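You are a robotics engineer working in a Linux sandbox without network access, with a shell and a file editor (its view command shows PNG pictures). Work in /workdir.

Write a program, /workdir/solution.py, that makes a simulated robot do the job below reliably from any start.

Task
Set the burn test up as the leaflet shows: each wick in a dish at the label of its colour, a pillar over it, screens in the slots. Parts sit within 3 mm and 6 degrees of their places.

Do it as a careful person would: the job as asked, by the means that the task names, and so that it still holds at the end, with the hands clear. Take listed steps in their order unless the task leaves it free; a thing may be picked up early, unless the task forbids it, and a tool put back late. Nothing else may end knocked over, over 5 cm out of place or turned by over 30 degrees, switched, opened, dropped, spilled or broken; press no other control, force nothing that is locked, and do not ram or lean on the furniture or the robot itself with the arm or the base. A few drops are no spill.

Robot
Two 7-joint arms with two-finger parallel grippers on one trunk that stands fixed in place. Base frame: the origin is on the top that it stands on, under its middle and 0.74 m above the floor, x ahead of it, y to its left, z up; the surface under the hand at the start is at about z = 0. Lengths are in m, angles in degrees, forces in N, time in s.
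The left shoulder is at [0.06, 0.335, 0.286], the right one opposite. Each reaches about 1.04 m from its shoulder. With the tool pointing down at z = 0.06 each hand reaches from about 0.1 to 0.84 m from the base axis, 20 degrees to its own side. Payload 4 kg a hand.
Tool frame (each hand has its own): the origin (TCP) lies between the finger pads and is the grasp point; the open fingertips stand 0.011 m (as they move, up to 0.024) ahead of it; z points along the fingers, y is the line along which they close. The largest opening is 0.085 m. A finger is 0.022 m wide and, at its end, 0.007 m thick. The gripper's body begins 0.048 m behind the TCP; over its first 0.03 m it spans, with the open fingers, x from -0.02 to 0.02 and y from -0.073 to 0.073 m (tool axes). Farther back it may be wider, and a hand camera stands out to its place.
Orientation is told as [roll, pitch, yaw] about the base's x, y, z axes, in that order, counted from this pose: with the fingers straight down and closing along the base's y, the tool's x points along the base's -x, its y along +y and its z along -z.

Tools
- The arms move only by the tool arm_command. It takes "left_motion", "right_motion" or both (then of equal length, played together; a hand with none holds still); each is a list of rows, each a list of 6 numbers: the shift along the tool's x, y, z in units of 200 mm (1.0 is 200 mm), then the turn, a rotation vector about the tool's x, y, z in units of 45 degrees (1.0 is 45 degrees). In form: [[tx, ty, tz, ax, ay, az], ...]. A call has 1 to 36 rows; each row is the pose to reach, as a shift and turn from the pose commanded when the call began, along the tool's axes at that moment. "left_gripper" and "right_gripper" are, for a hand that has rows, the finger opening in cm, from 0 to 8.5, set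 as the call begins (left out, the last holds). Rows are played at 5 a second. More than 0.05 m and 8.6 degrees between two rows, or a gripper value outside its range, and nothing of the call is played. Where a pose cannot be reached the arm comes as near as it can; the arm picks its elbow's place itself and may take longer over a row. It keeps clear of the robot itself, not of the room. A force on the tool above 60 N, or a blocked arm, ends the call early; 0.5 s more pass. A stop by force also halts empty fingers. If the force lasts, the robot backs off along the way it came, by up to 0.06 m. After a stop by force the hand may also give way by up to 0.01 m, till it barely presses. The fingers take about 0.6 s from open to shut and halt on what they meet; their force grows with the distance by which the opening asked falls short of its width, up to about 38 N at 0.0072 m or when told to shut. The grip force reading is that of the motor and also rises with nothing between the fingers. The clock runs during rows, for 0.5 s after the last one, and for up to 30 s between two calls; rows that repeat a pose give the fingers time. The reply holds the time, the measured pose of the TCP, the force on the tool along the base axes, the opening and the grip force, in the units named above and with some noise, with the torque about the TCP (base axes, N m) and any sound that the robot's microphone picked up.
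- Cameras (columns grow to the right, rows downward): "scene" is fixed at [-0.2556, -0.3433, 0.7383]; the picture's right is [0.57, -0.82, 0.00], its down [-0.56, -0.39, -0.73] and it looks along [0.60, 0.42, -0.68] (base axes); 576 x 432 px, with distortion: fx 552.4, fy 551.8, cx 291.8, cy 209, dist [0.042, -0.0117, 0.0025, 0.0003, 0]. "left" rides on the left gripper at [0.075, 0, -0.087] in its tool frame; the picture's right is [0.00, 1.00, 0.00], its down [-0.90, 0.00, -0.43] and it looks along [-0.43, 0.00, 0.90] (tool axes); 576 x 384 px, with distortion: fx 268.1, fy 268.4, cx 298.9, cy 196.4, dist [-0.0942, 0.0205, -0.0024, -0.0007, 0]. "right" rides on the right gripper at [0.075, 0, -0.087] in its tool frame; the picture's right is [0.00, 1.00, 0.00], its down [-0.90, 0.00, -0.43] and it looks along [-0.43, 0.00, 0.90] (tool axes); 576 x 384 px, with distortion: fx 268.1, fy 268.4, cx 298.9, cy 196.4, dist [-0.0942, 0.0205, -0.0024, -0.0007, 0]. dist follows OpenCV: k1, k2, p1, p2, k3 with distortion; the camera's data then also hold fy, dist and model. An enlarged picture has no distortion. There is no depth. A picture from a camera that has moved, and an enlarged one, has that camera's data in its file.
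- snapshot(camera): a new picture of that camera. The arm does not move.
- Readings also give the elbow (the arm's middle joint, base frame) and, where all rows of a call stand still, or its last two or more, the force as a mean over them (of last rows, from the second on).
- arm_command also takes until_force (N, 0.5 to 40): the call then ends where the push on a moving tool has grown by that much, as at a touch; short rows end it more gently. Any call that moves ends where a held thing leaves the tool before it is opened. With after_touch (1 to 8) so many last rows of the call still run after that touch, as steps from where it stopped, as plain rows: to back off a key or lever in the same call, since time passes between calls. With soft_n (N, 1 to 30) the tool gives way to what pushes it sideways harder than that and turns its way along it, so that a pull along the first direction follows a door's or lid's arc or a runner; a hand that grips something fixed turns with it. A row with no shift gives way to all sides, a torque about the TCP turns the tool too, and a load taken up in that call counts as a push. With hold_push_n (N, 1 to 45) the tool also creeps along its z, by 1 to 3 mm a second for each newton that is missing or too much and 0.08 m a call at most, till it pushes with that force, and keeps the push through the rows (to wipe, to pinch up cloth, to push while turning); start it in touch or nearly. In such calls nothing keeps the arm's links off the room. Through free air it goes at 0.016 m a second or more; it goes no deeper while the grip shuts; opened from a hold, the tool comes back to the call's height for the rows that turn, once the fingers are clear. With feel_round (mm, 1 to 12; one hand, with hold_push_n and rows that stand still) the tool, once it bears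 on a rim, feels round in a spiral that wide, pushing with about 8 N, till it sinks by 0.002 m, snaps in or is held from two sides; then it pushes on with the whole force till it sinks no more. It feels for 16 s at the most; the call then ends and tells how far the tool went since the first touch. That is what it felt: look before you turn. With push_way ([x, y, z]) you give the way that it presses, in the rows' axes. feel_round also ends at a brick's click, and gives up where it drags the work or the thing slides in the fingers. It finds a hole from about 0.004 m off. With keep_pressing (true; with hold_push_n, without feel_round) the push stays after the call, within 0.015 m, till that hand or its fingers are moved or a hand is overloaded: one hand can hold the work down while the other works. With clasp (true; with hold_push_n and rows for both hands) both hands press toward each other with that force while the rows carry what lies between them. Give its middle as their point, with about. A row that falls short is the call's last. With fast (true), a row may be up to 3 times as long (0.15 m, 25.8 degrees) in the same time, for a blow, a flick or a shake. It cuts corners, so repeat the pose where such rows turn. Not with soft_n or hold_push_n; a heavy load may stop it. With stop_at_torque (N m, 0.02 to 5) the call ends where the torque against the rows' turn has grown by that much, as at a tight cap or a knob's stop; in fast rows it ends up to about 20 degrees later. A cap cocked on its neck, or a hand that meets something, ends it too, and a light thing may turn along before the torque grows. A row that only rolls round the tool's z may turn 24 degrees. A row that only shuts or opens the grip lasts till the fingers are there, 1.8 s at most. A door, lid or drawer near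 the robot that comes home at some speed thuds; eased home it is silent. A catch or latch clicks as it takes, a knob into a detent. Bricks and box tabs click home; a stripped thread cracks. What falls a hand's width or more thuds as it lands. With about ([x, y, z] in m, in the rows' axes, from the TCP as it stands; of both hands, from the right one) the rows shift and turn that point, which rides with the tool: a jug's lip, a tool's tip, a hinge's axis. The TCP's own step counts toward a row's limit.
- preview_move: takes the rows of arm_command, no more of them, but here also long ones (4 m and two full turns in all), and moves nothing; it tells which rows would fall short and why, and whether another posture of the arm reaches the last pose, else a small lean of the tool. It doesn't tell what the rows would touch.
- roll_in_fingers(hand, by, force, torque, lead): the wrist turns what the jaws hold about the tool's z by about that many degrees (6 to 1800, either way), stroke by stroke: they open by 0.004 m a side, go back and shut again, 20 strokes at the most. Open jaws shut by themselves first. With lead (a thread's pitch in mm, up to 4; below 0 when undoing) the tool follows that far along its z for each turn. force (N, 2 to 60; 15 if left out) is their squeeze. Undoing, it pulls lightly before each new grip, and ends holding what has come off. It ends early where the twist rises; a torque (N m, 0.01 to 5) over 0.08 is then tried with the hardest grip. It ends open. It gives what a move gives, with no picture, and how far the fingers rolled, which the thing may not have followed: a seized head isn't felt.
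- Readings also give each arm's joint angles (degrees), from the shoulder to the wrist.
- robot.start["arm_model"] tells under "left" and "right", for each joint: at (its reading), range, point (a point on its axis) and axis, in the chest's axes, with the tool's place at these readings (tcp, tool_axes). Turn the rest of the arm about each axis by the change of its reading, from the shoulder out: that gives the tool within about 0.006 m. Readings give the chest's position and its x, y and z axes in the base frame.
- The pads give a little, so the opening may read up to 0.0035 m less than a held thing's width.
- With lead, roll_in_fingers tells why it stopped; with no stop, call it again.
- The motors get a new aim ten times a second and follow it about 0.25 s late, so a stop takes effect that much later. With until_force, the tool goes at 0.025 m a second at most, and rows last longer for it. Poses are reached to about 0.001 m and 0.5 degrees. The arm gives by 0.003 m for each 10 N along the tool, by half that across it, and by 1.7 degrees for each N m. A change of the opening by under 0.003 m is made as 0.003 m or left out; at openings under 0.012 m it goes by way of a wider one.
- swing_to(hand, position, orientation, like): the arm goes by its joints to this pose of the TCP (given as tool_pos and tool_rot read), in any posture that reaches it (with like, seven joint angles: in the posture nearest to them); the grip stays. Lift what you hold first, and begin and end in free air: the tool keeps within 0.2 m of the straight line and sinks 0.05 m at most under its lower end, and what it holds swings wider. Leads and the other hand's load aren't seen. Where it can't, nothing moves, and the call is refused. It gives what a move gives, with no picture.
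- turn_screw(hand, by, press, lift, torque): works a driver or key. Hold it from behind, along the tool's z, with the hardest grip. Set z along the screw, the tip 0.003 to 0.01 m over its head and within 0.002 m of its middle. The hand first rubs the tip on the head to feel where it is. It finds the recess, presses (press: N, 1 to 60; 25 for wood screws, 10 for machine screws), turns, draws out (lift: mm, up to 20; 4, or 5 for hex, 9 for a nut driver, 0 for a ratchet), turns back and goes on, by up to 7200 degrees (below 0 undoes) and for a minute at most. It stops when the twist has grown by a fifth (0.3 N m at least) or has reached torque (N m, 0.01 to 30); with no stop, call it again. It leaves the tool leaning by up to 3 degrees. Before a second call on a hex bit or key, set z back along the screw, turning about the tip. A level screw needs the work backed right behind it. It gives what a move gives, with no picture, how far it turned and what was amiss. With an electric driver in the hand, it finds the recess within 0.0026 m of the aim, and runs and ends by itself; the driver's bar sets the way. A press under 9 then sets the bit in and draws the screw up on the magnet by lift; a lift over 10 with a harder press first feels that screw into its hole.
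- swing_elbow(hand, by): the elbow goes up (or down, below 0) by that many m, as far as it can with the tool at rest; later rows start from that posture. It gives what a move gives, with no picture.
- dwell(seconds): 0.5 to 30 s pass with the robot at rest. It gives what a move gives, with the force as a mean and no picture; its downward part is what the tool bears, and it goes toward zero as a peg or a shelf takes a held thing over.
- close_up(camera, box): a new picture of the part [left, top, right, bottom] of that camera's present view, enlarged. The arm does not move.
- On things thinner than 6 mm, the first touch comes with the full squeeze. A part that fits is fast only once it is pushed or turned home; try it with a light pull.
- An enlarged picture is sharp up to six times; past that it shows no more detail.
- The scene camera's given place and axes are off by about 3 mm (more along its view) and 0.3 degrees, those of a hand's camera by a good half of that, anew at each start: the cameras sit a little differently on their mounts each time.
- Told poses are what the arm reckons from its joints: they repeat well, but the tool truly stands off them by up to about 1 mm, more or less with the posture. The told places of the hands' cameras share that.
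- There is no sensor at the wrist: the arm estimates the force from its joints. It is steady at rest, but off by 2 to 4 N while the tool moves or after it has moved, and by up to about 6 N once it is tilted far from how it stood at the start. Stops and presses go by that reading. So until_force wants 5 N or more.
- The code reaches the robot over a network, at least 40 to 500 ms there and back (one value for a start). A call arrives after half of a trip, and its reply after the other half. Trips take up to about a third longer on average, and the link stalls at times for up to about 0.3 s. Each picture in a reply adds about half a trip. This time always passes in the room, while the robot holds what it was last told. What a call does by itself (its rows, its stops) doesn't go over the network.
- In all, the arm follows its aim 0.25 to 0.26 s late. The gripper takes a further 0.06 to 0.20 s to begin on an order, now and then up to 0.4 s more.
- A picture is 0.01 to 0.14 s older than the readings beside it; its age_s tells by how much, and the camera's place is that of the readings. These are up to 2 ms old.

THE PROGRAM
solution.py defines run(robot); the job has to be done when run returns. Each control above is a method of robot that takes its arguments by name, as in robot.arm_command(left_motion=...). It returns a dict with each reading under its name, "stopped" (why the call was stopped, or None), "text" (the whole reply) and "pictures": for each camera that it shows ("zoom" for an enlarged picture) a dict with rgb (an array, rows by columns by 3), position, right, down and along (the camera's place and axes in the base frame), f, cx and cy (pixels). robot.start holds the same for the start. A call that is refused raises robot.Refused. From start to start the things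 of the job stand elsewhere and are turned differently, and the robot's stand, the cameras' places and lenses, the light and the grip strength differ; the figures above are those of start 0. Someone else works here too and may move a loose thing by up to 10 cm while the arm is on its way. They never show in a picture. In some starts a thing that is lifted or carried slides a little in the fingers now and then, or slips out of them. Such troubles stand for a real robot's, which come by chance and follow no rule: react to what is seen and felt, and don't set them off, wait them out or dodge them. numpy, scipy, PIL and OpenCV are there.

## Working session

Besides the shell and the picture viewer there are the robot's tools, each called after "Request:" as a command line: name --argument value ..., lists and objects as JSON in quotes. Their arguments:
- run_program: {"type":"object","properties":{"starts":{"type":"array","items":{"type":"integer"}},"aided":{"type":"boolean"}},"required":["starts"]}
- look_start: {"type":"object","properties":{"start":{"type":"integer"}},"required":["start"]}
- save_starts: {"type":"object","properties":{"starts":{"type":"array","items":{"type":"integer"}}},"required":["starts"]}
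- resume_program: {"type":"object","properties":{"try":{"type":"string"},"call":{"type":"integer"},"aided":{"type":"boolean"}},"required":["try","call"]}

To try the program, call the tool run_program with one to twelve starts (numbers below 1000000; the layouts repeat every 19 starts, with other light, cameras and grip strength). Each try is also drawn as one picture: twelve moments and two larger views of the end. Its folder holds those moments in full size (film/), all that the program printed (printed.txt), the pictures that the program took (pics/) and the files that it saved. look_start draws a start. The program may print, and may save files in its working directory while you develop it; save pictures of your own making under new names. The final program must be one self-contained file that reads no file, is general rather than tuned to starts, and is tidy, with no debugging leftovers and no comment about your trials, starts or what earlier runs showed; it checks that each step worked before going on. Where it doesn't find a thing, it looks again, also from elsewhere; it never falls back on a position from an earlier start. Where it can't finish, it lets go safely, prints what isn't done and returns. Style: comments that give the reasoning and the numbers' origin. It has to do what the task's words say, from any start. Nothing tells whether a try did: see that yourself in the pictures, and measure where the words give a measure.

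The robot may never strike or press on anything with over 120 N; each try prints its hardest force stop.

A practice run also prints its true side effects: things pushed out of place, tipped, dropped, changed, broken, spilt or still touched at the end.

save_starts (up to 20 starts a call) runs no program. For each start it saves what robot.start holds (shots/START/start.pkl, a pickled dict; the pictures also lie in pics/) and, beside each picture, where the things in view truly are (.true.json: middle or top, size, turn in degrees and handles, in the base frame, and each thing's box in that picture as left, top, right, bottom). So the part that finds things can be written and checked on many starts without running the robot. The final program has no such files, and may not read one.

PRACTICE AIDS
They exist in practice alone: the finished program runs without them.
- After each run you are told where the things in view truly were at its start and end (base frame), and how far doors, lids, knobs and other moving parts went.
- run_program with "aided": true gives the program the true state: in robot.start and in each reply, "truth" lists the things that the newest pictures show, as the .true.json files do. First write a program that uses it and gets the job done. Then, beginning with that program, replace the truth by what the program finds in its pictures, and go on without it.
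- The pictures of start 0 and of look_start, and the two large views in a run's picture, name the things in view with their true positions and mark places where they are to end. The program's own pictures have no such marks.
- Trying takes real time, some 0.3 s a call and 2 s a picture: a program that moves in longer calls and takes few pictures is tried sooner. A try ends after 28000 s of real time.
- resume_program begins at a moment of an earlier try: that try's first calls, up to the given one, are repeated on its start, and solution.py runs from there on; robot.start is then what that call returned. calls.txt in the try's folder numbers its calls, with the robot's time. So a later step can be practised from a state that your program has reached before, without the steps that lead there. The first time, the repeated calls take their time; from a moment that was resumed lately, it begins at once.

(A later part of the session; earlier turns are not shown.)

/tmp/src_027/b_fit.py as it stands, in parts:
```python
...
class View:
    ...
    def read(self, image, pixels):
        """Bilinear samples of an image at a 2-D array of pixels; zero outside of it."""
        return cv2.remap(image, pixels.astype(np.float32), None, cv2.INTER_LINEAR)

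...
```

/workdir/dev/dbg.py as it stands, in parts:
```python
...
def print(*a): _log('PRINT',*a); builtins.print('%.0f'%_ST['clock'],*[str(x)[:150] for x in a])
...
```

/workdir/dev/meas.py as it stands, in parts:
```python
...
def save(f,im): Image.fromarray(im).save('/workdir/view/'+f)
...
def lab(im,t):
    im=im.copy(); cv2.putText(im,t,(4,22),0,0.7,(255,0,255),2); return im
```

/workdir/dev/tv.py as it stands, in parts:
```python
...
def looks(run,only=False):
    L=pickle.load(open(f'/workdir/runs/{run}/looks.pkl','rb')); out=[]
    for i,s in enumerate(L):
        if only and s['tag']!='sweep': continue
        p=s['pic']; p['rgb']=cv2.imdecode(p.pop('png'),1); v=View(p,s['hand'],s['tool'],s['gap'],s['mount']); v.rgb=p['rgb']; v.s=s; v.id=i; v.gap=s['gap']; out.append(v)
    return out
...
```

Request:
run_program --starts '[63,67,68,69,70,71,72,73,74,75]'

```text
start 63: the program ran to its end; ended at 757 s after 372 calls; force stops 0; side effects: none; picture: runs/028_start63/film.png
truly, at the start (base frame, m): burn test slab middle [0.333, 0.209, 0.012], turned -23.0 degrees; drip dish middle [0.25, 0.412, 0.019], turned -81.0 degrees; red test wick middle [0.256, 0.587, 0.006], turned -174.0 degrees; test pillar middle [0.241, -0.015, 0.035], turned -98.0 degrees; drip dish middle [0.327, 0.447, 0.019], turned 92.0 degrees; green test wick middle [0.363, 0.538, 0.043], turned -141.0 degrees; test pillar middle [0.267, -0.127, 0.035], turned -51.0 degrees; drip dish middle [0.468, 0.429, 0.016], turned -79.0 degrees; blue test wick middle [0.431, 0.545, 0.043], turned 125.0 degrees; test pillar middle [0.292, -0.068, 0.035], turned -98.0 degrees; draught screen middle [0.358, -0.076, 0.057], turned -98.0 degrees; draught screen middle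 [0.422, -0.085, 0.057], turned -98.0 degrees; burn test leaflet middle [0.622, 0.206, 0.133], turned -87.0 degrees; green t-shirt middle [0.344, -0.293, 0.036], its own corners (two of the hem, then the upper outer ends) [[0.264, -0.29, 0.003], [0.339, -0.271, 0.002], [0.362, -0.393, 0.001], [0.285, -0.222, 0.003]], the middle of its top edge [0.438, -0.346, 0.002], 18% lying open; screen board middle [0.324, -0.072, 0.014], turned -98.0 degrees; dish board middle [0.328, 0.464, 0.005], turned -81.0 degrees
truly, at the end (base frame, m): burn test slab middle [0.333, 0.209, 0.012], turned -23.0 degrees; drip dish middle [0.244, 0.255, 0.025], turned -45.0 degrees; test pillar middle [0.429, 0.179, 0.048], turned -60.0 degrees; drip dish middle [0.336, 0.217, 0.025], turned 39.0 degrees; green test wick middle [0.336, 0.217, 0.053], turned 169.0 degrees; test pillar middle [0.336, 0.217, 0.048], turned 1.0 degrees; drip dish middle [0.428, 0.178, 0.025], turned -33.0 degrees; blue test wick middle [0.428, 0.178, 0.053], turned 74.0 degrees; test pillar middle [0.245, 0.256, 0.048], turned -45.0 degrees; draught screen middle [0.383, 0.192, 0.056], turned -113.0 degrees; draught screen middle [0.286, 0.232, 0.056], turned -113.0 degrees; green t-shirt middle [0.344, -0.293, 0.036], its own corners (two of the hem, then the upper outer ends) [[0.264, -0.29, 0.003], [0.339, -0.271, 0.002], [0.362, -0.393, 0.001], [0.285, -0.222, 0.003]], the middle of its top edge [0.438, -0.346, 0.002], 18% lying open; burn test leaflet middle [0.622, 0.206, 0.133], turned -87.0 degrees; dish board middle [0.328, 0.464, 0.005], turned -81.0 degrees; screen board middle [0.324, -0.072, 0.014], turned -97.0 degrees
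757 The burn test is set up.

start 67: the program ran to its end; ended at 872 s after 394 calls; force stops 0; side effects: none; picture: runs/028_start67/film.png
truly, at the start (base frame, m): burn test slab middle [0.266, 0.184, 0.012], turned 20.0 degrees; drip dish middle [0.156, 0.375, 0.019], turned 134.0 degrees; red test wick middle [0.111, 0.483, 0.005], turned 54.0 degrees; test pillar middle [0.073, -0.099, 0.026], turned 62.0 degrees; drip dish middle [0.266, 0.417, 0.019], turned -7.0 degrees; green test wick middle [0.198, 0.506, 0.043], turned -94.0 degrees; test pillar middle [0.16, -0.14, 0.035], turned -90.0 degrees; drip dish middle [0.374, 0.405, 0.019], turned -121.0 degrees; blue test wick middle [0.36, 0.55, 0.005], turned 2.0 degrees; test pillar middle [0.218, -0.095, 0.035], turned -90.0 degrees; draught screen middle [0.284, -0.095, 0.057], turned -90.0 degrees; draught screen middle [0.349, -0.095, 0.057], turned -90.0 degrees; burn test leaflet middle [0.533, 0.131, 0.133], turned -90.0 degrees; green t-shirt middle [0.244, -0.343, 0.036], its own corners (two of the hem, then the upper outer ends) [[0.164, -0.34, 0.003], [0.239, -0.321, 0.002], [0.262, -0.443, 0.001], [0.184, -0.272, 0.003]], the middle of its top edge [0.337, -0.397, 0.002], 18% lying open; dish board middle [0.271, 0.431, 0.005], turned -96.0 degrees; screen board middle [0.25, -0.095, 0.014], turned -90.0 degrees
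truly, at the end (base frame, m): burn test slab middle [0.266, 0.184, 0.012], turned 20.0 degrees; drip dish middle [0.169, 0.157, 0.025], turned -175.0 degrees; test pillar middle [0.264, 0.19, 0.048], turned 112.0 degrees; drip dish middle [0.263, 0.191, 0.025], turned -62.0 degrees; green test wick middle [0.264, 0.19, 0.053], turned 179.0 degrees; test pillar middle [0.359, 0.225, 0.048], turned -40.0 degrees; drip dish middle [0.357, 0.226, 0.025], turned -161.0 degrees; blue test wick middle [0.358, 0.225, 0.053], turned -62.0 degrees; test pillar middle [0.169, 0.157, 0.048], turned -24.0 degrees; draught screen middle [0.311, 0.204, 0.057], turned -70.0 degrees; draught screen middle [0.22, 0.171, 0.056], turned -70.0 degrees; green t-shirt middle [0.244, -0.343, 0.036], its own corners (two of the hem, then the upper outer ends) [[0.164, -0.34, 0.003], [0.239, -0.321, 0.002], [0.262, -0.443, 0.001], [0.184, -0.272, 0.003]], the middle of its top edge [0.337, -0.397, 0.002], 18% lying open; burn test leaflet middle [0.533, 0.131, 0.133], turned -90.0 degrees; dish board middle [0.271, 0.431, 0.005], turned -96.0 degrees; screen board middle [0.249, -0.095, 0.014], turned -90.0 degrees
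135 Trouble: the dish is not where it was
872 The burn test is set up.

start 68: the program ran to its end; ended at 746 s after 355 calls; force stops 0; side effects: none; picture: runs/028_start68/film.png
truly, at the start (base frame, m): burn test slab middle [0.345, 0.233, 0.012], turned -7.0 degrees; drip dish middle [0.257, 0.39, 0.019], turned -110.0 degrees; red test wick middle [0.239, 0.524, 0.043], turned 64.0 degrees; test pillar middle [0.136, -0.016, 0.026], turned 146.0 degrees; drip dish middle [0.331, 0.398, 0.019], turned 92.0 degrees; green test wick middle [0.285, 0.506, 0.043], turned 122.0 degrees; test pillar middle [0.232, -0.129, 0.035], turned 156.0 degrees; drip dish middle [0.424, 0.391, 0.019], turned -103.0 degrees; blue test wick middle [0.449, 0.529, 0.043], turned -21.0 degrees; test pillar middle [0.31, -0.074, 0.035], turned -88.0 degrees; draught screen middle [0.375, -0.072, 0.057], turned -88.0 degrees; draught screen middle [0.44, -0.07, 0.057], turned -88.0 degrees; burn test leaflet middle [0.617, 0.201, 0.133], turned -94.0 degrees; screen board middle [0.342, -0.073, 0.014], turned -88.0 degrees; green t-shirt middle [0.344, -0.293, 0.036], its own corners (two of the hem, then the upper outer ends) [[0.264, -0.29, 0.003], [0.339, -0.271, 0.002], [0.362, -0.393, 0.001], [0.285, -0.222, 0.003]], the middle of its top edge [0.438, -0.346, 0.002], 18% lying open; dish board middle [0.337, 0.453, 0.005], turned -91.0 degrees
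truly, at the end (base frame, m): burn test slab middle [0.345, 0.233, 0.012], turned -7.0 degrees; drip dish middle [0.247, 0.253, 0.025], turned -117.0 degrees; red test wick middle [0.247, 0.255, 0.053], turned -4.0 degrees; test pillar middle [0.345, 0.241, 0.048], turned 169.0 degrees; drip dish middle [0.346, 0.241, 0.025], turned 55.0 degrees; green test wick middle [0.346, 0.241, 0.053], turned 46.0 degrees; test pillar middle [0.445, 0.23, 0.048], turned -151.0 degrees; drip dish middle [0.445, 0.229, 0.025], turned -140.0 degrees; blue test wick middle [0.445, 0.229, 0.053], turned -60.0 degrees; test pillar middle [0.247, 0.255, 0.048], turned -51.0 degrees; draught screen middle [0.397, 0.231, 0.056], turned -97.0 degrees; draught screen middle [0.298, 0.243, 0.056], turned -97.0 degrees; green t-shirt middle [0.344, -0.293, 0.036], its own corners (two of the hem, then the upper outer ends) [[0.264, -0.29, 0.003], [0.339, -0.271, 0.002], [0.362, -0.393, 0.001], [0.285, -0.222, 0.003]], the middle of its top edge [0.438, -0.346, 0.002], 18% lying open; burn test leaflet middle [0.617, 0.201, 0.133], turned -94.0 degrees; dish board middle [0.337, 0.453, 0.005], turned -91.0 degrees; screen board middle [0.34, -0.073, 0.014], turned -89.0 degrees
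746 The burn test is set up.

start 69: the program ran to its end; ended at 820 s after 418 calls; force stops 0; side effects: none; picture: runs/028_start69/film.png
truly, at the start (base frame, m): burn test slab middle [0.313, 0.108, 0.012], turned 92.0 degrees; drip dish middle [0.214, 0.344, 0.019], turned -172.0 degrees; red test wick middle [0.262, 0.485, 0.005], turned 1.0 degrees; test pillar middle [0.089, -0.098, 0.026], turned -116.0 degrees; drip dish middle [0.338, 0.322, 0.019], turned -86.0 degrees; green test wick middle [0.333, 0.407, 0.043], turned -86.0 degrees; test pillar middle [0.26, -0.19, 0.035], turned -90.0 degrees; drip dish middle [0.416, 0.355, 0.019], turned 85.0 degrees; blue test wick middle [0.399, 0.445, 0.043], turned 89.0 degrees; test pillar middle [0.318, -0.145, 0.035], turned -90.0 degrees; draught screen middle [0.384, -0.145, 0.057], turned -90.0 degrees; draught screen middle [0.449, -0.145, 0.057], turned -90.0 degrees; green t-shirt middle [0.344, -0.393, 0.036], its own corners (two of the hem, then the upper outer ends) [[0.264, -0.39, 0.003], [0.34, -0.371, 0.002], [0.362, -0.493, 0.001], [0.285, -0.322, 0.003]], the middle of its top edge [0.438, -0.446, 0.002], 18% lying open; burn test leaflet middle [0.615, 0.184, 0.133], turned -87.0 degrees; screen board middle [0.35, -0.145, 0.014], turned -90.0 degrees; dish board middle [0.336, 0.362, 0.005], turned -86.0 degrees
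truly, at the end (base frame, m): burn test slab middle [0.313, 0.108, 0.012], turned 92.0 degrees; drip dish middle [0.302, 0.208, 0.025], turned -159.0 degrees; red test wick middle [0.309, 0.007, 0.053], turned 162.0 degrees; test pillar middle [0.309, 0.007, 0.048], turned -84.0 degrees; drip dish middle [0.306, 0.108, 0.025], turned -129.0 degrees; green test wick middle [0.306, 0.107, 0.053], turned -156.0 degrees; test pillar middle [0.305, 0.107, 0.048], turned -58.0 degrees; drip dish middle [0.309, 0.008, 0.025], turned 27.0 degrees; blue test wick middle [0.301, 0.209, 0.053], turned 44.0 degrees; test pillar middle [0.301, 0.209, 0.048], turned -58.0 degrees; draught screen middle [0.308, 0.16, 0.056], turned -178.0 degrees; draught screen middle [0.312, 0.056, 0.056], turned -178.0 degrees; green t-shirt middle [0.344, -0.393, 0.036], its own corners (two of the hem, then the upper outer ends) [[0.264, -0.39, 0.003], [0.34, -0.371, 0.002], [0.362, -0.493, 0.001], [0.285, -0.322, 0.003]], the middle of its top edge [0.438, -0.446, 0.002], 18% lying open; screen board middle [0.35, -0.145, 0.014], turned -90.0 degrees; burn test leaflet middle [0.615, 0.184, 0.133], turned -87.0 degrees; dish board middle [0.336, 0.362, 0.005], turned -86.0 degrees
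179 Trouble: the fingers missed the dish
820 The burn test is set up.

start 70: the program ran to its end; ended at 948 s after 443 calls; force stops 0; side effects: none; picture: runs/028_start70/film.png
truly, at the start (base frame, m): burn test slab middle [0.314, 0.212, 0.012], turned 174.0 degrees; drip dish middle [0.265, 0.425, 0.019], turned -90.0 degrees; red test wick middle [0.186, 0.501, 0.005], turned 82.0 degrees; test pillar middle [0.147, -0.045, 0.026], turned 60.0 degrees; drip dish middle [0.35, 0.425, 0.019], turned -90.0 degrees; green test wick middle [0.337, 0.591, 0.005], turned -5.0 degrees; test pillar middle [0.26, -0.09, 0.035], turned -90.0 degrees; drip dish middle [0.484, 0.44, 0.016], turned 152.0 degrees; blue test wick middle [0.469, 0.535, 0.043], turned -16.0 degrees; test pillar middle [0.318, -0.045, 0.035], turned -90.0 degrees; draught screen middle [0.384, -0.045, 0.057], turned -90.0 degrees; draught screen middle [0.449, -0.045, 0.057], turned -90.0 degrees; screen board middle [0.35, -0.045, 0.014], turned -90.0 degrees; green t-shirt middle [0.344, -0.293, 0.036], its own corners (two of the hem, then the upper outer ends) [[0.264, -0.29, 0.003], [0.339, -0.271, 0.002], [0.362, -0.393, 0.001], [0.285, -0.222, 0.003]], the middle of its top edge [0.438, -0.346, 0.002], 18% lying open; burn test leaflet middle [0.628, 0.156, 0.133], turned -91.0 degrees; dish board middle [0.35, 0.465, 0.005], turned -90.0 degrees
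truly, at the end (base frame, m): burn test slab middle [0.314, 0.212, 0.012], turned 174.0 degrees; drip dish middle [0.214, 0.215, 0.025], turned -36.0 degrees; test pillar middle [0.413, 0.194, 0.048], turned 99.0 degrees; drip dish middle [0.313, 0.204, 0.025], turned -101.0 degrees; green test wick middle [0.313, 0.204, 0.053], turned 170.0 degrees; test pillar middle [0.214, 0.216, 0.048], turned -66.0 degrees; drip dish middle [0.413, 0.194, 0.025], turned 114.0 degrees; blue test wick middle [0.214, 0.215, 0.053], turned -82.0 degrees; test pillar middle [0.313, 0.205, 0.048], turned -53.0 degrees; draught screen middle [0.365, 0.203, 0.057], turned -96.0 degrees; draught screen middle [0.262, 0.214, 0.056], turned -96.0 degrees; green t-shirt middle [0.344, -0.293, 0.036], its own corners (two of the hem, then the upper outer ends) [[0.264, -0.29, 0.003], [0.339, -0.271, 0.002], [0.362, -0.393, 0.001], [0.285, -0.222, 0.003]], the middle of its top edge [0.438, -0.346, 0.002], 17% lying open; burn test leaflet middle [0.628, 0.156, 0.133], turned -91.0 degrees; screen board middle [0.35, -0.045, 0.014], turned -90.0 degrees; dish board middle [0.35, 0.465, 0.005], turned -90.0 degrees
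186 Trouble: the left arm was stopped: stopped in row 10 (left hand): the held thing left the tool; the commanded pose is now the measured one
948 The burn test is set up.

start 71: the program ran to its end; ended at 766 s after 416 calls; force stops 0; side effects: none; picture: runs/028_start71/film.png
truly, at the start (base frame, m): burn test slab middle [0.316, 0.161, 0.012], turned -20.0 degrees; drip dish middle [0.254, 0.393, 0.019], turned -131.0 degrees; red test wick middle [0.281, 0.484, 0.043], turned 91.0 degrees; test pillar middle [0.186, -0.088, 0.026], turned 15.0 degrees; drip dish middle [0.337, 0.375, 0.019], turned -91.0 degrees; green test wick middle [0.372, 0.436, 0.043], turned -163.0 degrees; test pillar middle [0.183, -0.146, 0.019], turned -91.0 degrees; drip dish middle [0.473, 0.367, 0.016], turned -63.0 degrees; blue test wick middle [0.43, 0.476, 0.043], turned 98.0 degrees; test pillar middle [0.318, -0.095, 0.035], turned -90.0 degrees; draught screen middle [0.384, -0.095, 0.057], turned -90.0 degrees; draught screen middle [0.449, -0.095, 0.057], turned -90.0 degrees; burn test leaflet middle [0.625, 0.17, 0.133], turned -89.0 degrees; green t-shirt middle [0.344, -0.343, 0.036], its own corners (two of the hem, then the upper outer ends) [[0.264, -0.34, 0.003], [0.34, -0.321, 0.002], [0.362, -0.443, 0.001], [0.285, -0.272, 0.003]], the middle of its top edge [0.438, -0.396, 0.002], 18% lying open; screen board middle [0.35, -0.095, 0.014], turned -90.0 degrees; dish board middle [0.338, 0.415, 0.005], turned -91.0 degrees
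truly, at the end (base frame, m): burn test slab middle [0.316, 0.161, 0.012], turned -20.0 degrees; drip dish middle [0.225, 0.202, 0.025], turned -135.0 degrees; red test wick middle [0.224, 0.203, 0.053], turned 32.0 degrees; test pillar middle [0.413, 0.134, 0.048], turned 55.0 degrees; drip dish middle [0.319, 0.168, 0.025], turned -141.0 degrees; green test wick middle [0.319, 0.168, 0.053], turned 148.0 degrees; test pillar middle [0.224, 0.202, 0.048], turned -122.0 degrees; drip dish middle [0.413, 0.134, 0.025], turned -68.0 degrees; blue test wick middle [0.413, 0.134, 0.053], turned 30.0 degrees; test pillar middle [0.319, 0.168, 0.048], turned -95.0 degrees; draught screen middle [0.367, 0.147, 0.056], turned -110.0 degrees; draught screen middle [0.268, 0.182, 0.056], turned -110.0 degrees; green t-shirt middle [0.344, -0.343, 0.036], its own corners (two of the hem, then the upper outer ends) [[0.264, -0.34, 0.003], [0.34, -0.321, 0.002], [0.362, -0.443, 0.001], [0.285, -0.272, 0.003]], the middle of its top edge [0.438, -0.396, 0.002], 18% lying open; burn test leaflet middle [0.625, 0.17, 0.133], turned -89.0 degrees; dish board middle [0.338, 0.415, 0.005], turned -91.0 degrees; screen board middle [0.349, -0.095, 0.014], turned -90.0 degrees
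578 Trouble: the right arm was stopped: stopped in row 5 (right hand): the held thing left the tool; the commanded pose is now the measured one
766 The burn test is set up.

start 72: the program ran to its end; ended at 752 s after 361 calls; force stops 0; side effects: none; picture: runs/028_start72/film.png
truly, at the start (base frame, m): burn test slab middle [0.252, 0.214, 0.012], turned -68.0 degrees; drip dish middle [0.269, 0.435, 0.019], turned -93.0 degrees; red test wick middle [0.28, 0.497, 0.043], turned 53.0 degrees; test pillar middle [0.185, -0.055, 0.019], turned -94.0 degrees; drip dish middle [0.354, 0.431, 0.019], turned -93.0 degrees; green test wick middle [0.403, 0.6, 0.005], turned 178.0 degrees; test pillar middle [0.256, -0.126, 0.035], turned -93.0 degrees; drip dish middle [0.467, 0.45, 0.019], turned 5.0 degrees; blue test wick middle [0.464, 0.514, 0.043], turned -72.0 degrees; test pillar middle [0.316, -0.084, 0.035], turned -93.0 degrees; draught screen middle [0.381, -0.087, 0.057], turned -93.0 degrees; draught screen middle [0.446, -0.09, 0.057], turned -93.0 degrees; burn test leaflet middle [0.613, 0.189, 0.133], turned -91.0 degrees; screen board middle [0.348, -0.086, 0.014], turned -93.0 degrees; green t-shirt middle [0.344, -0.293, 0.036], its own corners (two of the hem, then the upper outer ends) [[0.264, -0.29, 0.003], [0.339, -0.271, 0.002], [0.362, -0.393, 0.001], [0.284, -0.222, 0.003]], the middle of its top edge [0.437, -0.347, 0.002], 18% lying open; dish board middle [0.356, 0.471, 0.005], turned -93.0 degrees
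truly, at the end (base frame, m): burn test slab middle [0.252, 0.214, 0.012], turned -68.0 degrees; drip dish middle [0.222, 0.31, 0.025], turned -59.0 degrees; red test wick middle [0.222, 0.31, 0.053], turned 2.0 degrees; test pillar middle [0.222, 0.31, 0.048], turned -47.0 degrees; drip dish middle [0.26, 0.217, 0.025], turned -131.0 degrees; green test wick middle [0.26, 0.218, 0.053], turned -79.0 degrees; test pillar middle [0.298, 0.124, 0.048], turned -71.0 degrees; drip dish middle [0.298, 0.125, 0.025], turned -93.0 degrees; blue test wick middle [0.298, 0.125, 0.053], turned -154.0 degrees; test pillar middle [0.26, 0.218, 0.048], turned -40.0 degrees; draught screen middle [0.238, 0.26, 0.056], turned -158.0 degrees; draught screen middle [0.275, 0.17, 0.057], turned -158.0 degrees; green t-shirt middle [0.344, -0.293, 0.036], its own corners (two of the hem, then the upper outer ends) [[0.264, -0.29, 0.003], [0.339, -0.271, 0.002], [0.362, -0.393, 0.001], [0.284, -0.222, 0.003]], the middle of its top edge [0.437, -0.347, 0.002], 18% lying open; screen board middle [0.348, -0.086, 0.014], turned -93.0 degrees; dish board middle [0.356, 0.471, 0.005], turned -93.0 degrees; burn test leaflet middle [0.613, 0.189, 0.133], turned -91.0 degrees
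752 The burn test is set up.

start 73: the program ran to its end; ended at 881 s after 470 calls; force stops 0; side effects: none; picture: runs/028_start73/film.png
truly, at the start (base frame, m): burn test slab middle [0.337, 0.202, 0.012], turned 170.0 degrees; drip dish middle [0.247, 0.323, 0.016], turned -87.0 degrees; red test wick middle [0.276, 0.43, 0.043], turned -54.0 degrees; test pillar middle [0.15, -0.062, 0.026], turned 108.0 degrees; drip dish middle [0.349, 0.354, 0.019], turned -52.0 degrees; green test wick middle [0.344, 0.486, 0.043], turned -177.0 degrees; test pillar middle [0.178, -0.167, 0.019], turned -95.0 degrees; drip dish middle [0.444, 0.397, 0.019], turned 171.0 degrees; blue test wick middle [0.468, 0.454, 0.043], turned -36.0 degrees; test pillar middle [0.316, -0.114, 0.035], turned -92.0 degrees; draught screen middle [0.382, -0.117, 0.057], turned -92.0 degrees; draught screen middle [0.447, -0.119, 0.057], turned -92.0 degrees; burn test leaflet middle [0.603, 0.195, 0.133], turned -89.0 degrees; screen board middle [0.348, -0.115, 0.014], turned -92.0 degrees; green t-shirt middle [0.344, -0.343, 0.036], its own corners (two of the hem, then the upper outer ends) [[0.264, -0.34, 0.003], [0.34, -0.321, 0.002], [0.362, -0.443, 0.001], [0.285, -0.272, 0.003]], the middle of its top edge [0.438, -0.396, 0.002], 18% lying open; dish board middle [0.35, 0.415, 0.005], turned -90.0 degrees
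truly, at the end (base frame, m): burn test slab middle [0.337, 0.203, 0.012], turned 170.0 degrees; drip dish middle [0.238, 0.211, 0.025], turned -31.0 degrees; red test wick middle [0.436, 0.178, 0.053], turned -92.0 degrees; test pillar middle [0.436, 0.178, 0.048], turned 159.0 degrees; drip dish middle [0.336, 0.195, 0.025], turned -46.0 degrees; green test wick middle [0.337, 0.195, 0.053], turned 9.0 degrees; test pillar middle [0.238, 0.212, 0.048], turned 143.0 degrees; drip dish middle [0.435, 0.178, 0.025], turned 132.0 degrees; blue test wick middle [0.238, 0.211, 0.053], turned -105.0 degrees; test pillar middle [0.337, 0.195, 0.048], turned -87.0 degrees; draught screen middle [0.387, 0.19, 0.057], turned -100.0 degrees; draught screen middle [0.289, 0.207, 0.056], turned -100.0 degrees; green t-shirt middle [0.344, -0.343, 0.036], its own corners (two of the hem, then the upper outer ends) [[0.264, -0.34, 0.003], [0.34, -0.321, 0.002], [0.362, -0.443, 0.001], [0.285, -0.272, 0.003]], the middle of its top edge [0.438, -0.396, 0.002], 18% lying open; burn test leaflet middle [0.603, 0.195, 0.133], turned -89.0 degrees; dish board middle [0.35, 0.415, 0.005], turned -90.0 degrees; screen board middle [0.348, -0.116, 0.014], turned -92.0 degrees
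180 Trouble: the fingers missed the dish
368 Trouble: the left arm was stopped: stopped in row 13 (left hand): the held thing left the tool; the commanded pose is now the measured one
881 The burn test is set up.

start 74: the program ran to its end; ended at 1963 s after 871 calls; force stops 0; side effects: none; picture: runs/028_start74/film.png
truly, at the start (base frame, m): burn test slab middle [0.259, 0.163, 0.012], turned 168.0 degrees; drip dish middle [0.207, 0.434, 0.019], turned 174.0 degrees; red test wick middle [0.258, 0.488, 0.043], turned -81.0 degrees; test pillar middle [0.128, 0.001, 0.019], turned 85.0 degrees; drip dish middle [0.302, 0.405, 0.019], turned -97.0 degrees; green test wick middle [0.323, 0.456, 0.043], turned -118.0 degrees; test pillar middle [0.236, -0.097, 0.035], turned -121.0 degrees; drip dish middle [0.381, 0.377, 0.019], turned 28.0 degrees; blue test wick middle [0.406, 0.44, 0.043], turned -133.0 degrees; test pillar middle [0.265, -0.027, 0.035], turned -89.0 degrees; draught screen middle [0.331, -0.026, 0.057], turned -89.0 degrees; draught screen middle [0.396, -0.024, 0.057], turned -89.0 degrees; burn test leaflet middle [0.579, 0.184, 0.133], turned -90.0 degrees; dish board middle [0.307, 0.445, 0.005], turned -97.0 degrees; screen board middle [0.297, -0.027, 0.014], turned -89.0 degrees; green t-shirt middle [0.294, -0.293, 0.036], its own corners (two of the hem, then the upper outer ends) [[0.214, -0.29, 0.003], [0.289, -0.271, 0.002], [0.312, -0.393, 0.001], [0.234, -0.222, 0.003]], the middle of its top edge [0.387, -0.347, 0.002], 18% lying open
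truly, at the end (base frame, m): burn test slab middle [0.259, 0.163, 0.012], turned 168.0 degrees; drip dish middle [0.159, 0.175, 0.025], turned -135.0 degrees; red test wick middle [0.355, 0.135, 0.053], turned -150.0 degrees; test pillar middle [0.355, 0.135, 0.051], turned -104.0 degrees; drip dish middle [0.257, 0.155, 0.025], turned -50.0 degrees; test pillar middle [0.16, 0.176, 0.048], turned -103.0 degrees; drip dish middle [0.355, 0.135, 0.025], turned -29.0 degrees; blue test wick middle [0.16, 0.176, 0.053], turned 143.0 degrees; test pillar middle [0.258, 0.156, 0.048], turned -56.0 degrees; draught screen middle [0.331, -0.026, 0.057], turned -89.0 degrees; draught screen middle [0.396, -0.024, 0.057], turned -89.0 degrees; burn test leaflet middle [0.579, 0.184, 0.133], turned -90.0 degrees; green t-shirt middle [0.294, -0.293, 0.036], its own corners (two of the hem, then the upper outer ends) [[0.214, -0.29, 0.003], [0.289, -0.271, 0.002], [0.312, -0.393, 0.001], [0.234, -0.222, 0.003]], the middle of its top edge [0.387, -0.347, 0.002], 18% lying open; screen board middle [0.297, -0.027, 0.014], turned -89.0 degrees
515 A pillar is askew.
625 Trouble: there is no free way to move a pillar
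729 Trouble: there is no free way to move a pillar
831 Trouble: there is no free way to move a pillar
934 Trouble: there is no free way to move a pillar
1034 Trouble: there is no free way to move a pillar
1136 Trouble: there is no free way to move a pillar
1236 Trouble: there is no free way to move a pillar
1338 Trouble: there is no free way to move a pillar
1440 Trouble: there is no free way to move a pillar
1540 Trouble: there is no free way to move a pillar
1644 Trouble: there is no free way to move a pillar
1746 Trouble: there is no free way to move a pillar
1849 Trouble: there is no free way to move a pillar
1950 Trouble: there is no free way to move a pillar
1963 Not done: pillar, screen, screen

start 75: the program ran to its end; ended at 991 s after 467 calls; force stops 0; side effects: none; picture: runs/028_start75/film.png
truly, at the start (base frame, m): burn test slab middle [0.236, 0.119, 0.012], turned -125.0 degrees; drip dish middle [0.219, 0.33, 0.016], turned -2.0 degrees; red test wick middle [0.275, 0.392, 0.043], turned -104.0 degrees; test pillar middle [0.256, -0.12, 0.035], turned -88.0 degrees; drip dish middle [0.35, 0.325, 0.019], turned -90.0 degrees; green test wick middle [0.416, 0.419, 0.043], turned -1.0 degrees; test pillar middle [0.177, -0.222, 0.019], turned -88.0 degrees; drip dish middle [0.435, 0.325, 0.019], turned -90.0 degrees; blue test wick middle [0.514, 0.442, 0.005], turned -87.0 degrees; test pillar middle [0.291, -0.183, 0.035], turned -120.0 degrees; draught screen middle [0.381, -0.159, 0.057], turned -88.0 degrees; draught screen middle [0.446, -0.157, 0.057], turned -88.0 degrees; burn test leaflet middle [0.606, 0.155, 0.133], turned -86.0 degrees; green t-shirt middle [0.344, -0.393, 0.036], its own corners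 (two of the hem, then the upper outer ends) [[0.264, -0.39, 0.003], [0.339, -0.371, 0.002], [0.362, -0.493, 0.001], [0.284, -0.322, 0.003]], the middle of its top edge [0.437, -0.447, 0.002], 18% lying open; dish board middle [0.35, 0.365, 0.005], turned -90.0 degrees; screen board middle [0.347, -0.161, 0.014], turned -88.0 degrees
truly, at the end (base frame, m): burn test slab middle [0.236, 0.119, 0.012], turned -125.0 degrees; drip dish middle [0.243, 0.115, 0.025], turned 68.0 degrees; red test wick middle [0.3, 0.198, 0.053], turned -146.0 degrees; test pillar middle [0.186, 0.033, 0.048], turned -93.0 degrees; drip dish middle [0.3, 0.197, 0.025], turned -142.0 degrees; green test wick middle [0.242, 0.115, 0.053], turned -71.0 degrees; test pillar middle [0.243, 0.115, 0.048], turned -77.0 degrees; drip dish middle [0.186, 0.033, 0.025], turned -110.0 degrees; blue test wick middle [0.186, 0.033, 0.053], turned 29.0 degrees; test pillar middle [0.299, 0.198, 0.048], turned -20.0 degrees; draught screen middle [0.268, 0.158, 0.057], turned -35.0 degrees; draught screen middle [0.211, 0.076, 0.057], turned -35.0 degrees; yellow tea towel middle [0.332, 0.643, 0.021], its own corners [[0.427, 0.724, 0.001], [0.379, 0.636, 0.001], [0.384, 0.552, 0.001], [0.159, 0.699, 0.001]], 24% lying open; dish board middle [0.35, 0.365, 0.005], turned -90.0 degrees; burn test leaflet middle [0.606, 0.155, 0.133], turned -86.0 degrees; screen board middle [0.341, -0.161, 0.014], turned -87.0 degrees
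184 Trouble: the fingers missed the dish
490 A blue wick is askew.
990 The burn test is set up.
```

```bash
cd /workdir; grep -n "PLAN\|PRINT" runs/028_start74/log.txt | cut -c1-200 | head -14; awk '$1>440 && $1<630' runs/028_start74/log.txt | cut -c1-330 | grep -v "swing#"
```

```text
16: 127.0 PLAN dish left lean 10 tilt 0 cost 0.3 [380.1 376.5  18.7] -> [354.1 134.4  25. ] 
43: 173.3 PLAN dish right lean -20 tilt 0 cost 0.9 [301.1 405.5  19. ] -> [256.3 155.2  25. ] 
70: 221.3 PLAN dish right lean -20 tilt 0 cost 0.9 [206.1 434.4  18.7] -> [158.5 176.1  25. ] 
96: 269.9 PLAN red wick left lean 10 tilt 0 cost 0.5 [258.2 488.2  43. ] -> [354.1 134.4  53. ] 
123: 325.9 PLAN green wick left lean 10 tilt 0 cost 0.5 [322.6 456.1  43. ] -> [256.3 155.2  53. ] 
149: 372.5 PLAN blue wick left lean 20 tilt 0 cost 0.9 [405.2 440.   43. ] -> [158.5 176.1  53. ] 
178: 423.6 PLAN pillar left lean 110 tilt 92 cost 1.5 [127.8   1.1  19.2] -> [254.  406.   28.8] STATION
182: 446.9 PLAN pillar left lean 60 tilt 88 cost 4.3 [125.9   0.6  19. ] -> [354.1 134.4  48. ] 
209: 514.8 PRINT A pillar is askew.
210: 514.8 PLAN pillar right lean 0 tilt 0 cost 0.2 [265.4 -27.1  35. ] -> [256.3 155.2  48. ] 
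237: 568.7 PLAN pillar right lean 10 tilt 0 cost 0.4 [236.  -96.8  34.5] -> [158.5 176.1  48. ] 
263: 624.8 PRINT Trouble: there is no free way to move a pillar
279: 728.8 PRINT Trouble: there is no free way to move a pillar
295: 830.6 PRINT Trouble: there is no free way to move a pillar
 446.9    mv#205 l [141.9  15.8  79.4] e [ 0.3 -0.  -0.2] 0.3deg F [ 1.  -0.3 -0.3] gap 85.3 q [ 48  28  -7 131 -43  30  -6] 
 446.9   fit v73 pillar 0.70 moved [-1.9 -0.6 -0.2] 1.2deg 
 446.9 PLAN pillar left lean 60 tilt 88 cost 4.3 [125.9   0.6  19. ] -> [354.1 134.4  48. ] 
 450.0    mv#207 l [142.4  15.8 160.4] e [ 0.8 -0.   0.4] 0.3deg F [ 0.2 -0.8 -1.7] gap 85.3 q [ 52  16  -2 126 -33  45 -20] 
 459.6    mv#209 l [162.6 -18.   76.5] e [ 1.  -0.3 -0. ] 0.2deg F [ 1.7 -0.3  0.9] gap 85.3 q [ 58  45  -4  96 -14  67 128] 
 459.6   fit v74 pillar 0.82 moved [2.1 0.9 0.2] 0.8deg 
 461.2    mv#211 l [164.5 -17.1  76.6] e [0.6 0.1 0.3] 0.1deg F [ 1.5 -0.3  0.7] gap 52.6 q [ 58  45  -4  96 -14  68 129] 
 463.9    mv#212 l [142.   -3.5  34. ] e [0.8 0.2 0.1] 0.1deg F [ 1.2 -1.1 -0.8] gap 52.6 q [ 58  48  -5 101 -15  59 129] 
 466.0    mv#213 l [141.9  -3.6  33.9] e [0.7 0.1 0. ] 0.1deg F [ 0.9 -0.7 -0.2] gap 37.4 q [ 58  48  -5 101 -15  59 129] 
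 479.7    mv#215 l [360.3 147.6 169.7] e [-0.6 -0.1 -0.3] 0.3deg F [ 1.1 -0.7 -2.2] gap 37.4 q [ 20  48  43 112 -58 101  -6] 
 479.7   fit v75 pillar 0.75 moved [ 0.8 -0.1 -0.4] 0.7deg  HELD
 479.7   slab v75 0.89 n87 [ 0.6 -0.8  0. ] 0.04deg
 482.1    mv#217 l [361.4 146.6 133.7] e [0.4 0.  0.3] 0.2deg F [ 1.  -0.6 -2.1] gap 37.4 q [ 20  52  41 112 -60  98  -4] 
 482.1   fit v76 pillar 0.78 moved [ 0.1 -0.3 -0. ] 0.4deg  HELD
 482.1   slab v76 0.81 n157 [ 0.7 -0.9  0.1] 0.07deg
 483.4    mv#219 l [361.3 146.5 133.6] e [ 0.3 -0.2  0. ] 0.4deg F [ 0.9 -0.7 -2.3] gap 37.4 q [ 20  52  41 112 -60  98  -4] 
 491.4    mv#220 l [361.1 146.3  66.4] e [ 0.1 -0.4  4.9] 0.2deg F [ 2.  -0.5 -0.5] gap 37.4 q [ 18  61  37 111 -65  94   2] TOUCH
 491.4   lower -> 2.9
 493.1    mv#221 l [361.1 146.3  66.4] e [0. 0. 0.] 0.0deg F [ 1.9 -0.2 -2.3] gap 52.6 q [ 18  61  37 111 -65  94   2] 
 494.6    mv#222 l [381.  184.3  92. ] e [ 0.  -0.  -0.1] 0.1deg F [ 1.9 -0.5 -2.5] gap 52.9 q [ 14  59  39 106 -60  98   0] 
 496.4    mv#223 l [380.8 184.   91.8] e [-0.2 -0.3 -0.3] 0.1deg F [ 2.1 -0.5 -2.2] gap 85.3 q [ 14  59  39 106 -60  98   0] 
 496.4 INSPECT ['pillar']
 497.7    mv#224 l [380.7 183.8 159.8] e [-0.3 -0.5 -0.2] 0.1deg F [ 0.3  0.1 -2.4] gap 85.3 q [ 16  50  43 107 -56 102  -6] 
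 514.8   slab v77 0.80 n616 [ 0.1 -0.2  0. ] 0.02deg
 514.8   fit v78 pillar 0.63 moved [-0.5  0.2  3. ] 0.7deg  CHECK n3
 514.8 PRINT A pillar is askew.
 514.8 PLAN pillar right lean 0 tilt 0 cost 0.2 [265.4 -27.1  35. ] -> [256.3 155.2  48. ] 
 530.4    mv#236 r [265.5 -27.5 107.2] e [ 0.1 -0.4 -0.5] 0.1deg F [-0.7 -0.8 -0.4] gap 85.3 q [ 56  25   0 118   0  37 -26] 
 530.4   fit v83 pillar 0.83 moved [-0.2 -0.1 -0.4] 0.3deg 
 531.6    mv#238 r [265.5 -27.  107.4] e [ 0.  -0.   0.1] 0.2deg F [-0.2 -0.7 -0.5] gap 51.8 q [ 56  25   0 118   0  38 -26] 
 534.5    mv#239 r [265.5 -27.3  57.5] e [ 0.2 -0.2  0.2] 0.2deg F [-0.1 -0.2  0.1] gap 51.8 q [ 56  32   0 120   0  28 -26] 
 536.4    mv#240 r [265.5 -27.3  57.4] e [ 0.2 -0.2  0.1] 0.2deg F [ 0.1 -0.5  0.3] gap 37.4 q [ 56  32   0 120   0  28 -26] 
 539.6    mv#241 r [256.2 155.3 153.5] e [-0.1  0.1 -0.2] 0.2deg F [ 0.  -0.2 -1.2] gap 37.4 q [ 62  37  -9  83   6  60 -10] 
 539.6   fit v84 pillar 0.92 moved [-0.2 -1.   0.1] 0.0deg  HELD
 539.6   slab v84 0.86 n276 [-0.2 -0.3  0. ] 0.01deg
 541.1    mv#243 r [258.1 155.2 140.1] e [ 0.4 -0.6 -0.7] 0.3deg F [-0.5 -0.4  0.2] gap 37.4 q [ 62  38  -9  84   7  58 -10] 
 541.1   fit v85 pillar 0.90 moved [ 0.  -0.1 -0. ] 0.0deg  HELD
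 541.1   slab v85 0.87 n271 [-0.2 -0.   0.1] 0.02deg
 542.4    mv#245 r [258.1 155.6 140.6] e [ 0.4 -0.5 -0.3] 0.3deg F [-0.6 -0.4  0.2] gap 37.4 q [ 62  38  -9  84   7  58 -10] 
 550.2    mv#246 r [257.8 156.6  70. ] e [0.1 0.5 0.9] 0.3deg F [-0.6 -0.9  2. ] gap 37.4 q [ 64  44  -7  88   6  49 -10] 
 550.2   lower -> -0.9
 552.1    mv#247 r [257.7 156.4  69.3] e [-0.   0.3  0.2] 0.3deg F [-0.7 -0.4  0.5] gap 51.5 q [ 64  44  -7  88   7  48 -10] 
 553.6    mv#248 r [258.  156.6 119.8] e [0.4 0.5 0.7] 0.2deg F [-0.3 -0.2 -0.7] gap 51.5 q [ 63  40  -8  85   6  55 -10] 
 555.3    mv#249 r [257.9 156.6 119.6] e [0.3 0.5 0.5] 0.3deg F [-0.3 -0.3 -0.9] gap 85.3 q [63 40 -8 85  6 55 -9] 
 555.3 INSPECT ['pillar']
 556.4    mv#250 r [257.3 155.7 159.8] e [-0.3 -0.4 -0.2] 0.3deg F [-0.6 -0.6 -1.5] gap 85.3 q [63 37 -8 82  6 61 -9] 
 568.7   slab v86 0.83 n868 [-0.2 -0.1 -0.1] 0.01deg
 568.7   fit v87 pillar 0.80 moved [0.5 1.1 0.2] 0.1deg  CHECK n3
 568.7 PLAN pillar right lean 10 tilt 0 cost 0.4 [236.  -96.8  34.5] -> [158.5 176.1  48. ] 
 585.9    mv#261 r [241.  -87.8 107.6] e [-0.4 -0.2 -0.4] 0.3deg F [-0.3 -0.5  0.9] gap 85.3 q [ 53  25  -1 120   2  46   4] 
 585.9   fit v92 pillar 0.82 moved [-0.4 -0.7 -0. ] 0.2deg 
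 587.5    mv#263 r [241.1 -87.8 107.9] e [0.  0.2 0. ] 0.2deg F [-0.3 -0.4  0.5] gap 52.6 q [ 53  24  -1 120   2  46   4] 
 590.4    mv#264 r [236.1 -96.1  58.8] e [-0.6 -0.4  0.1] 0.2deg F [-1.2  0.2  0.4] gap 52.6 q [ 53  31  -1 124   3  35   4] 
 592.1    mv#265 r [236.6 -95.7  58.5] e [-0.1  0.  -0.2] 0.2deg F [-0.9 -0.2  0.1] gap 38.2 q [ 53  31  -1 124   3  35   4] 
 596.1    mv#266 r [158.2 177.9 155.1] e [-0.7 -0.2 -0.2] 0.3deg F [0.4 0.1 0.2] gap 38.2 q [75 44 -8 72  5 75 -5] 
 596.1   fit v93 pillar 0.90 moved [-0.4 -0.8  0.7] 0.2deg  HELD
 596.1   slab v93 0.84 n231 [-0.2 -0.   0. ] 0.00deg
 597.7    mv#268 r [159.3 177.4 141.7] e [-0.6 -0.7 -0.1] 0.1deg F [ 0.3  0.3 -0.2] gap 38.2 q [75 44 -8 73  5 73 -5] 
 597.7   fit v94 pillar 0.90 moved [-0. -0.  0.] 0.0deg  HELD
 597.7   slab v94 0.83 n220 [-0.3 -0.2  0. ] 0.02deg
 598.9    mv#270 r [159.3 177.6 142.1] e [-0.5 -0.4  0.3] 0.1deg F [ 0.3  0.3 -0.2] gap 38.2 q [75 44 -8 73  5 73 -5] 
 606.8    mv#271 r [159.8 177.9  71.3] e [ 0.  -0.1  1.9] 0.2deg F [-0.5 -0.1  3.9] gap 38.2 q [75 49 -7 77  6 64 -5] 
 606.8   lower -> -0.5
 608.9    mv#272 r [159.8 177.9  71.3] e [ 0.  -0.1  1.9] 0.1deg F [-0.5  0.5  0.5] gap 51.8 q [75 49 -7 77  6 64 -5] 
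 610.4    mv#273 r [161.2 186.  119.8] e [-0.2 -0.2  1.1] 0.1deg F [0.4 0.1 0.9] gap 51.8 q [75 46 -8 73  6 71 -5] 
 612.2    mv#274 r [161.3 186.  119.3] e [-0.1 -0.2  0.6] 0.1deg F [0.4 0.3 0.7] gap 85.3 q [75 47 -8 73  6 71 -5] 
 612.2 INSPECT ['pillar']
 613.4    mv#275 r [161.1 185.7 160.3] e [-0.3 -0.5  0.3] 0.1deg F [ 0.  -0.2  0.1] gap 85.3 q [75 44 -8 70  5 76 -5] 
 624.8   slab v95 0.81 n660 [-0.1 -0.1 -0.1] 0.00deg
 624.8   fit v96 pillar 0.78 moved [0.3 0.4 0.1] 0.2deg  CHECK n3
 624.8 PRINT Trouble: there is no free way to move a pillar
```

```bash
cd /workdir; sed -n 1,16p runs/028_start74/log.txt | cut -c1-500; sed -n 176,183p runs/028_start74/log.txt | cut -c1-300; cat > /tmp/a.py <<'E'
exec(open('/workdir/dev/tv.py').read())
V=looks('028_start74')
ids=[v.id for v in V[:82] if any(f[0]=='pillar' for f in v.s['fits'])]
print(ids)
ids=ids[:6]+[79,80,81]
ims=[cv2.resize(lab(V[i].rgb.copy(),str(i)),(576,384)) for i in ids]
save('a.png',np.vstack([np.hstack(ims[i:i+3]) for i in (0,3,6)]))
E
python3 /tmp/a.py
```

```text
   8.4    swing#2 l [440. 480. 320.] dq 1
  32.0    swing#17 r [ 440. -160.  320.] dq 1
  58.0    swing#31 l [257.1 160.8 160. ] dq 1
  63.2    swing#33 l [257.1 160.8 160. ] dq 3
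  68.4    swing#35 l [257.1 160.8 160. ] dq 3
  73.0    swing#37 l [330. 520. 360.] dq 13
  75.7    swing#38 r [257.1 160.8 160. ] dq 1
  80.9    swing#40 r [257.1 160.8 160. ] dq 0
  85.5    swing#42 r [257.1 160.8 160. ] dq 1
  85.5 GATHER [('dish', [380.0, 376.0, 19.0], 0), ('dish', [206.0, 434.0, 19.0], 0), ('dish', [301.0, 406.0, 19.0], 0), ('red wick', [258.0, 488.0, 43.0], 0), ('blue wick', [405.0, 440.0, 43.0], 0), ('green wick', [323.0, 456.0, 43.0], 0), ('pillar', [236.0, -97.0, 34.0], 0), ('pillar', [265.0, -27.0, 35.0], 0), ('pillar', [129.0, 1.0, 20.0], 87), ('screen', [331.0, -26.0, 56.0], 2), ('screen', [396.0, -24.0, 55.0], 2)]
 121.4    swing#44 r [ 360. -300.  360.] dq 13
 126.1    swing#45 l [243.  -79.8 160. ] dq 2
 127.0    mv#46 l [243.1 -79.7 139.6] e [ 0.1  0.1 -0.4] 0.2deg F [ 1.1 -0.6  1.8] gap 85.3 q [ 64  30  -2 100   1  50 -31] 
 127.0   fit v18 pillar 0.76 moved [-0.9  0.2 -0.8] 1.1deg 
 127.0 SURVEY [('dish', [380.0, 376.0, 19.0], 0), ('dish', [206.0, 434.0, 19.0], 0), ('dish', [301.0, 406.0, 19.0], 0), ('red wick', [258.0, 488.0, 43.0], 0), ('blue wick', [405.0, 440.0, 43.0], 0), ('green wick', [323.0, 456.0, 43.0], 0), ('pillar', [236.0, -97.0, 34.0], 0), ('pillar', [265.0, -27.0, 35.0], 0), ('pillar', [128.0, 1.0, 19.0], 92), ('screen', [331.0, -26.0, 56.0], 2), ('screen', [396.0, -24.0, 55.0], 2)]
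 127.0 PLAN dish left lean 10 tilt 0 cost 0.3 [380.1 376.5  18.7] -> [354.1 134.4  25. ] 
 423.6   slab v67 0.81 n663 [-0.   0.1 -0.2] 0.02deg
 423.6   fit v68 blue wick 0.72 moved [ 0.5 -0.4  0.7] 0.6deg  CHECK n3
 423.6 PLAN pillar left lean 110 tilt 92 cost 1.5 [127.8   1.1  19.2] -> [254.  406.   28.8] STATION
 445.5    swing#204 l [141.6  15.8 160. ] dq 1
 446.9    mv#205 l [141.9  15.8  79.4] e [ 0.3 -0.  -0.2] 0.3deg F [ 1.  -0.3 -0.3] gap 85.3 q [ 48  28  -7 131 -43  30  -6] 
 446.9   fit v73 pillar 0.70 moved [-1.9 -0.6 -0.2] 1.2deg 
 446.9 PLAN pillar left lean 60 tilt 88 cost 4.3 [125.9   0.6  19. ] -> [354.1 134.4  48. ] 
 450.0    mv#207 l [142.4  15.8 160.4] e [ 0.8 -0.   0.4] 0.3deg F [ 0.2 -0.8 -1.7] gap 85.3 q [ 52  16  -2 126 -33  45 -20] 
[18, 73, 74, 75, 76, 78, 80]
```

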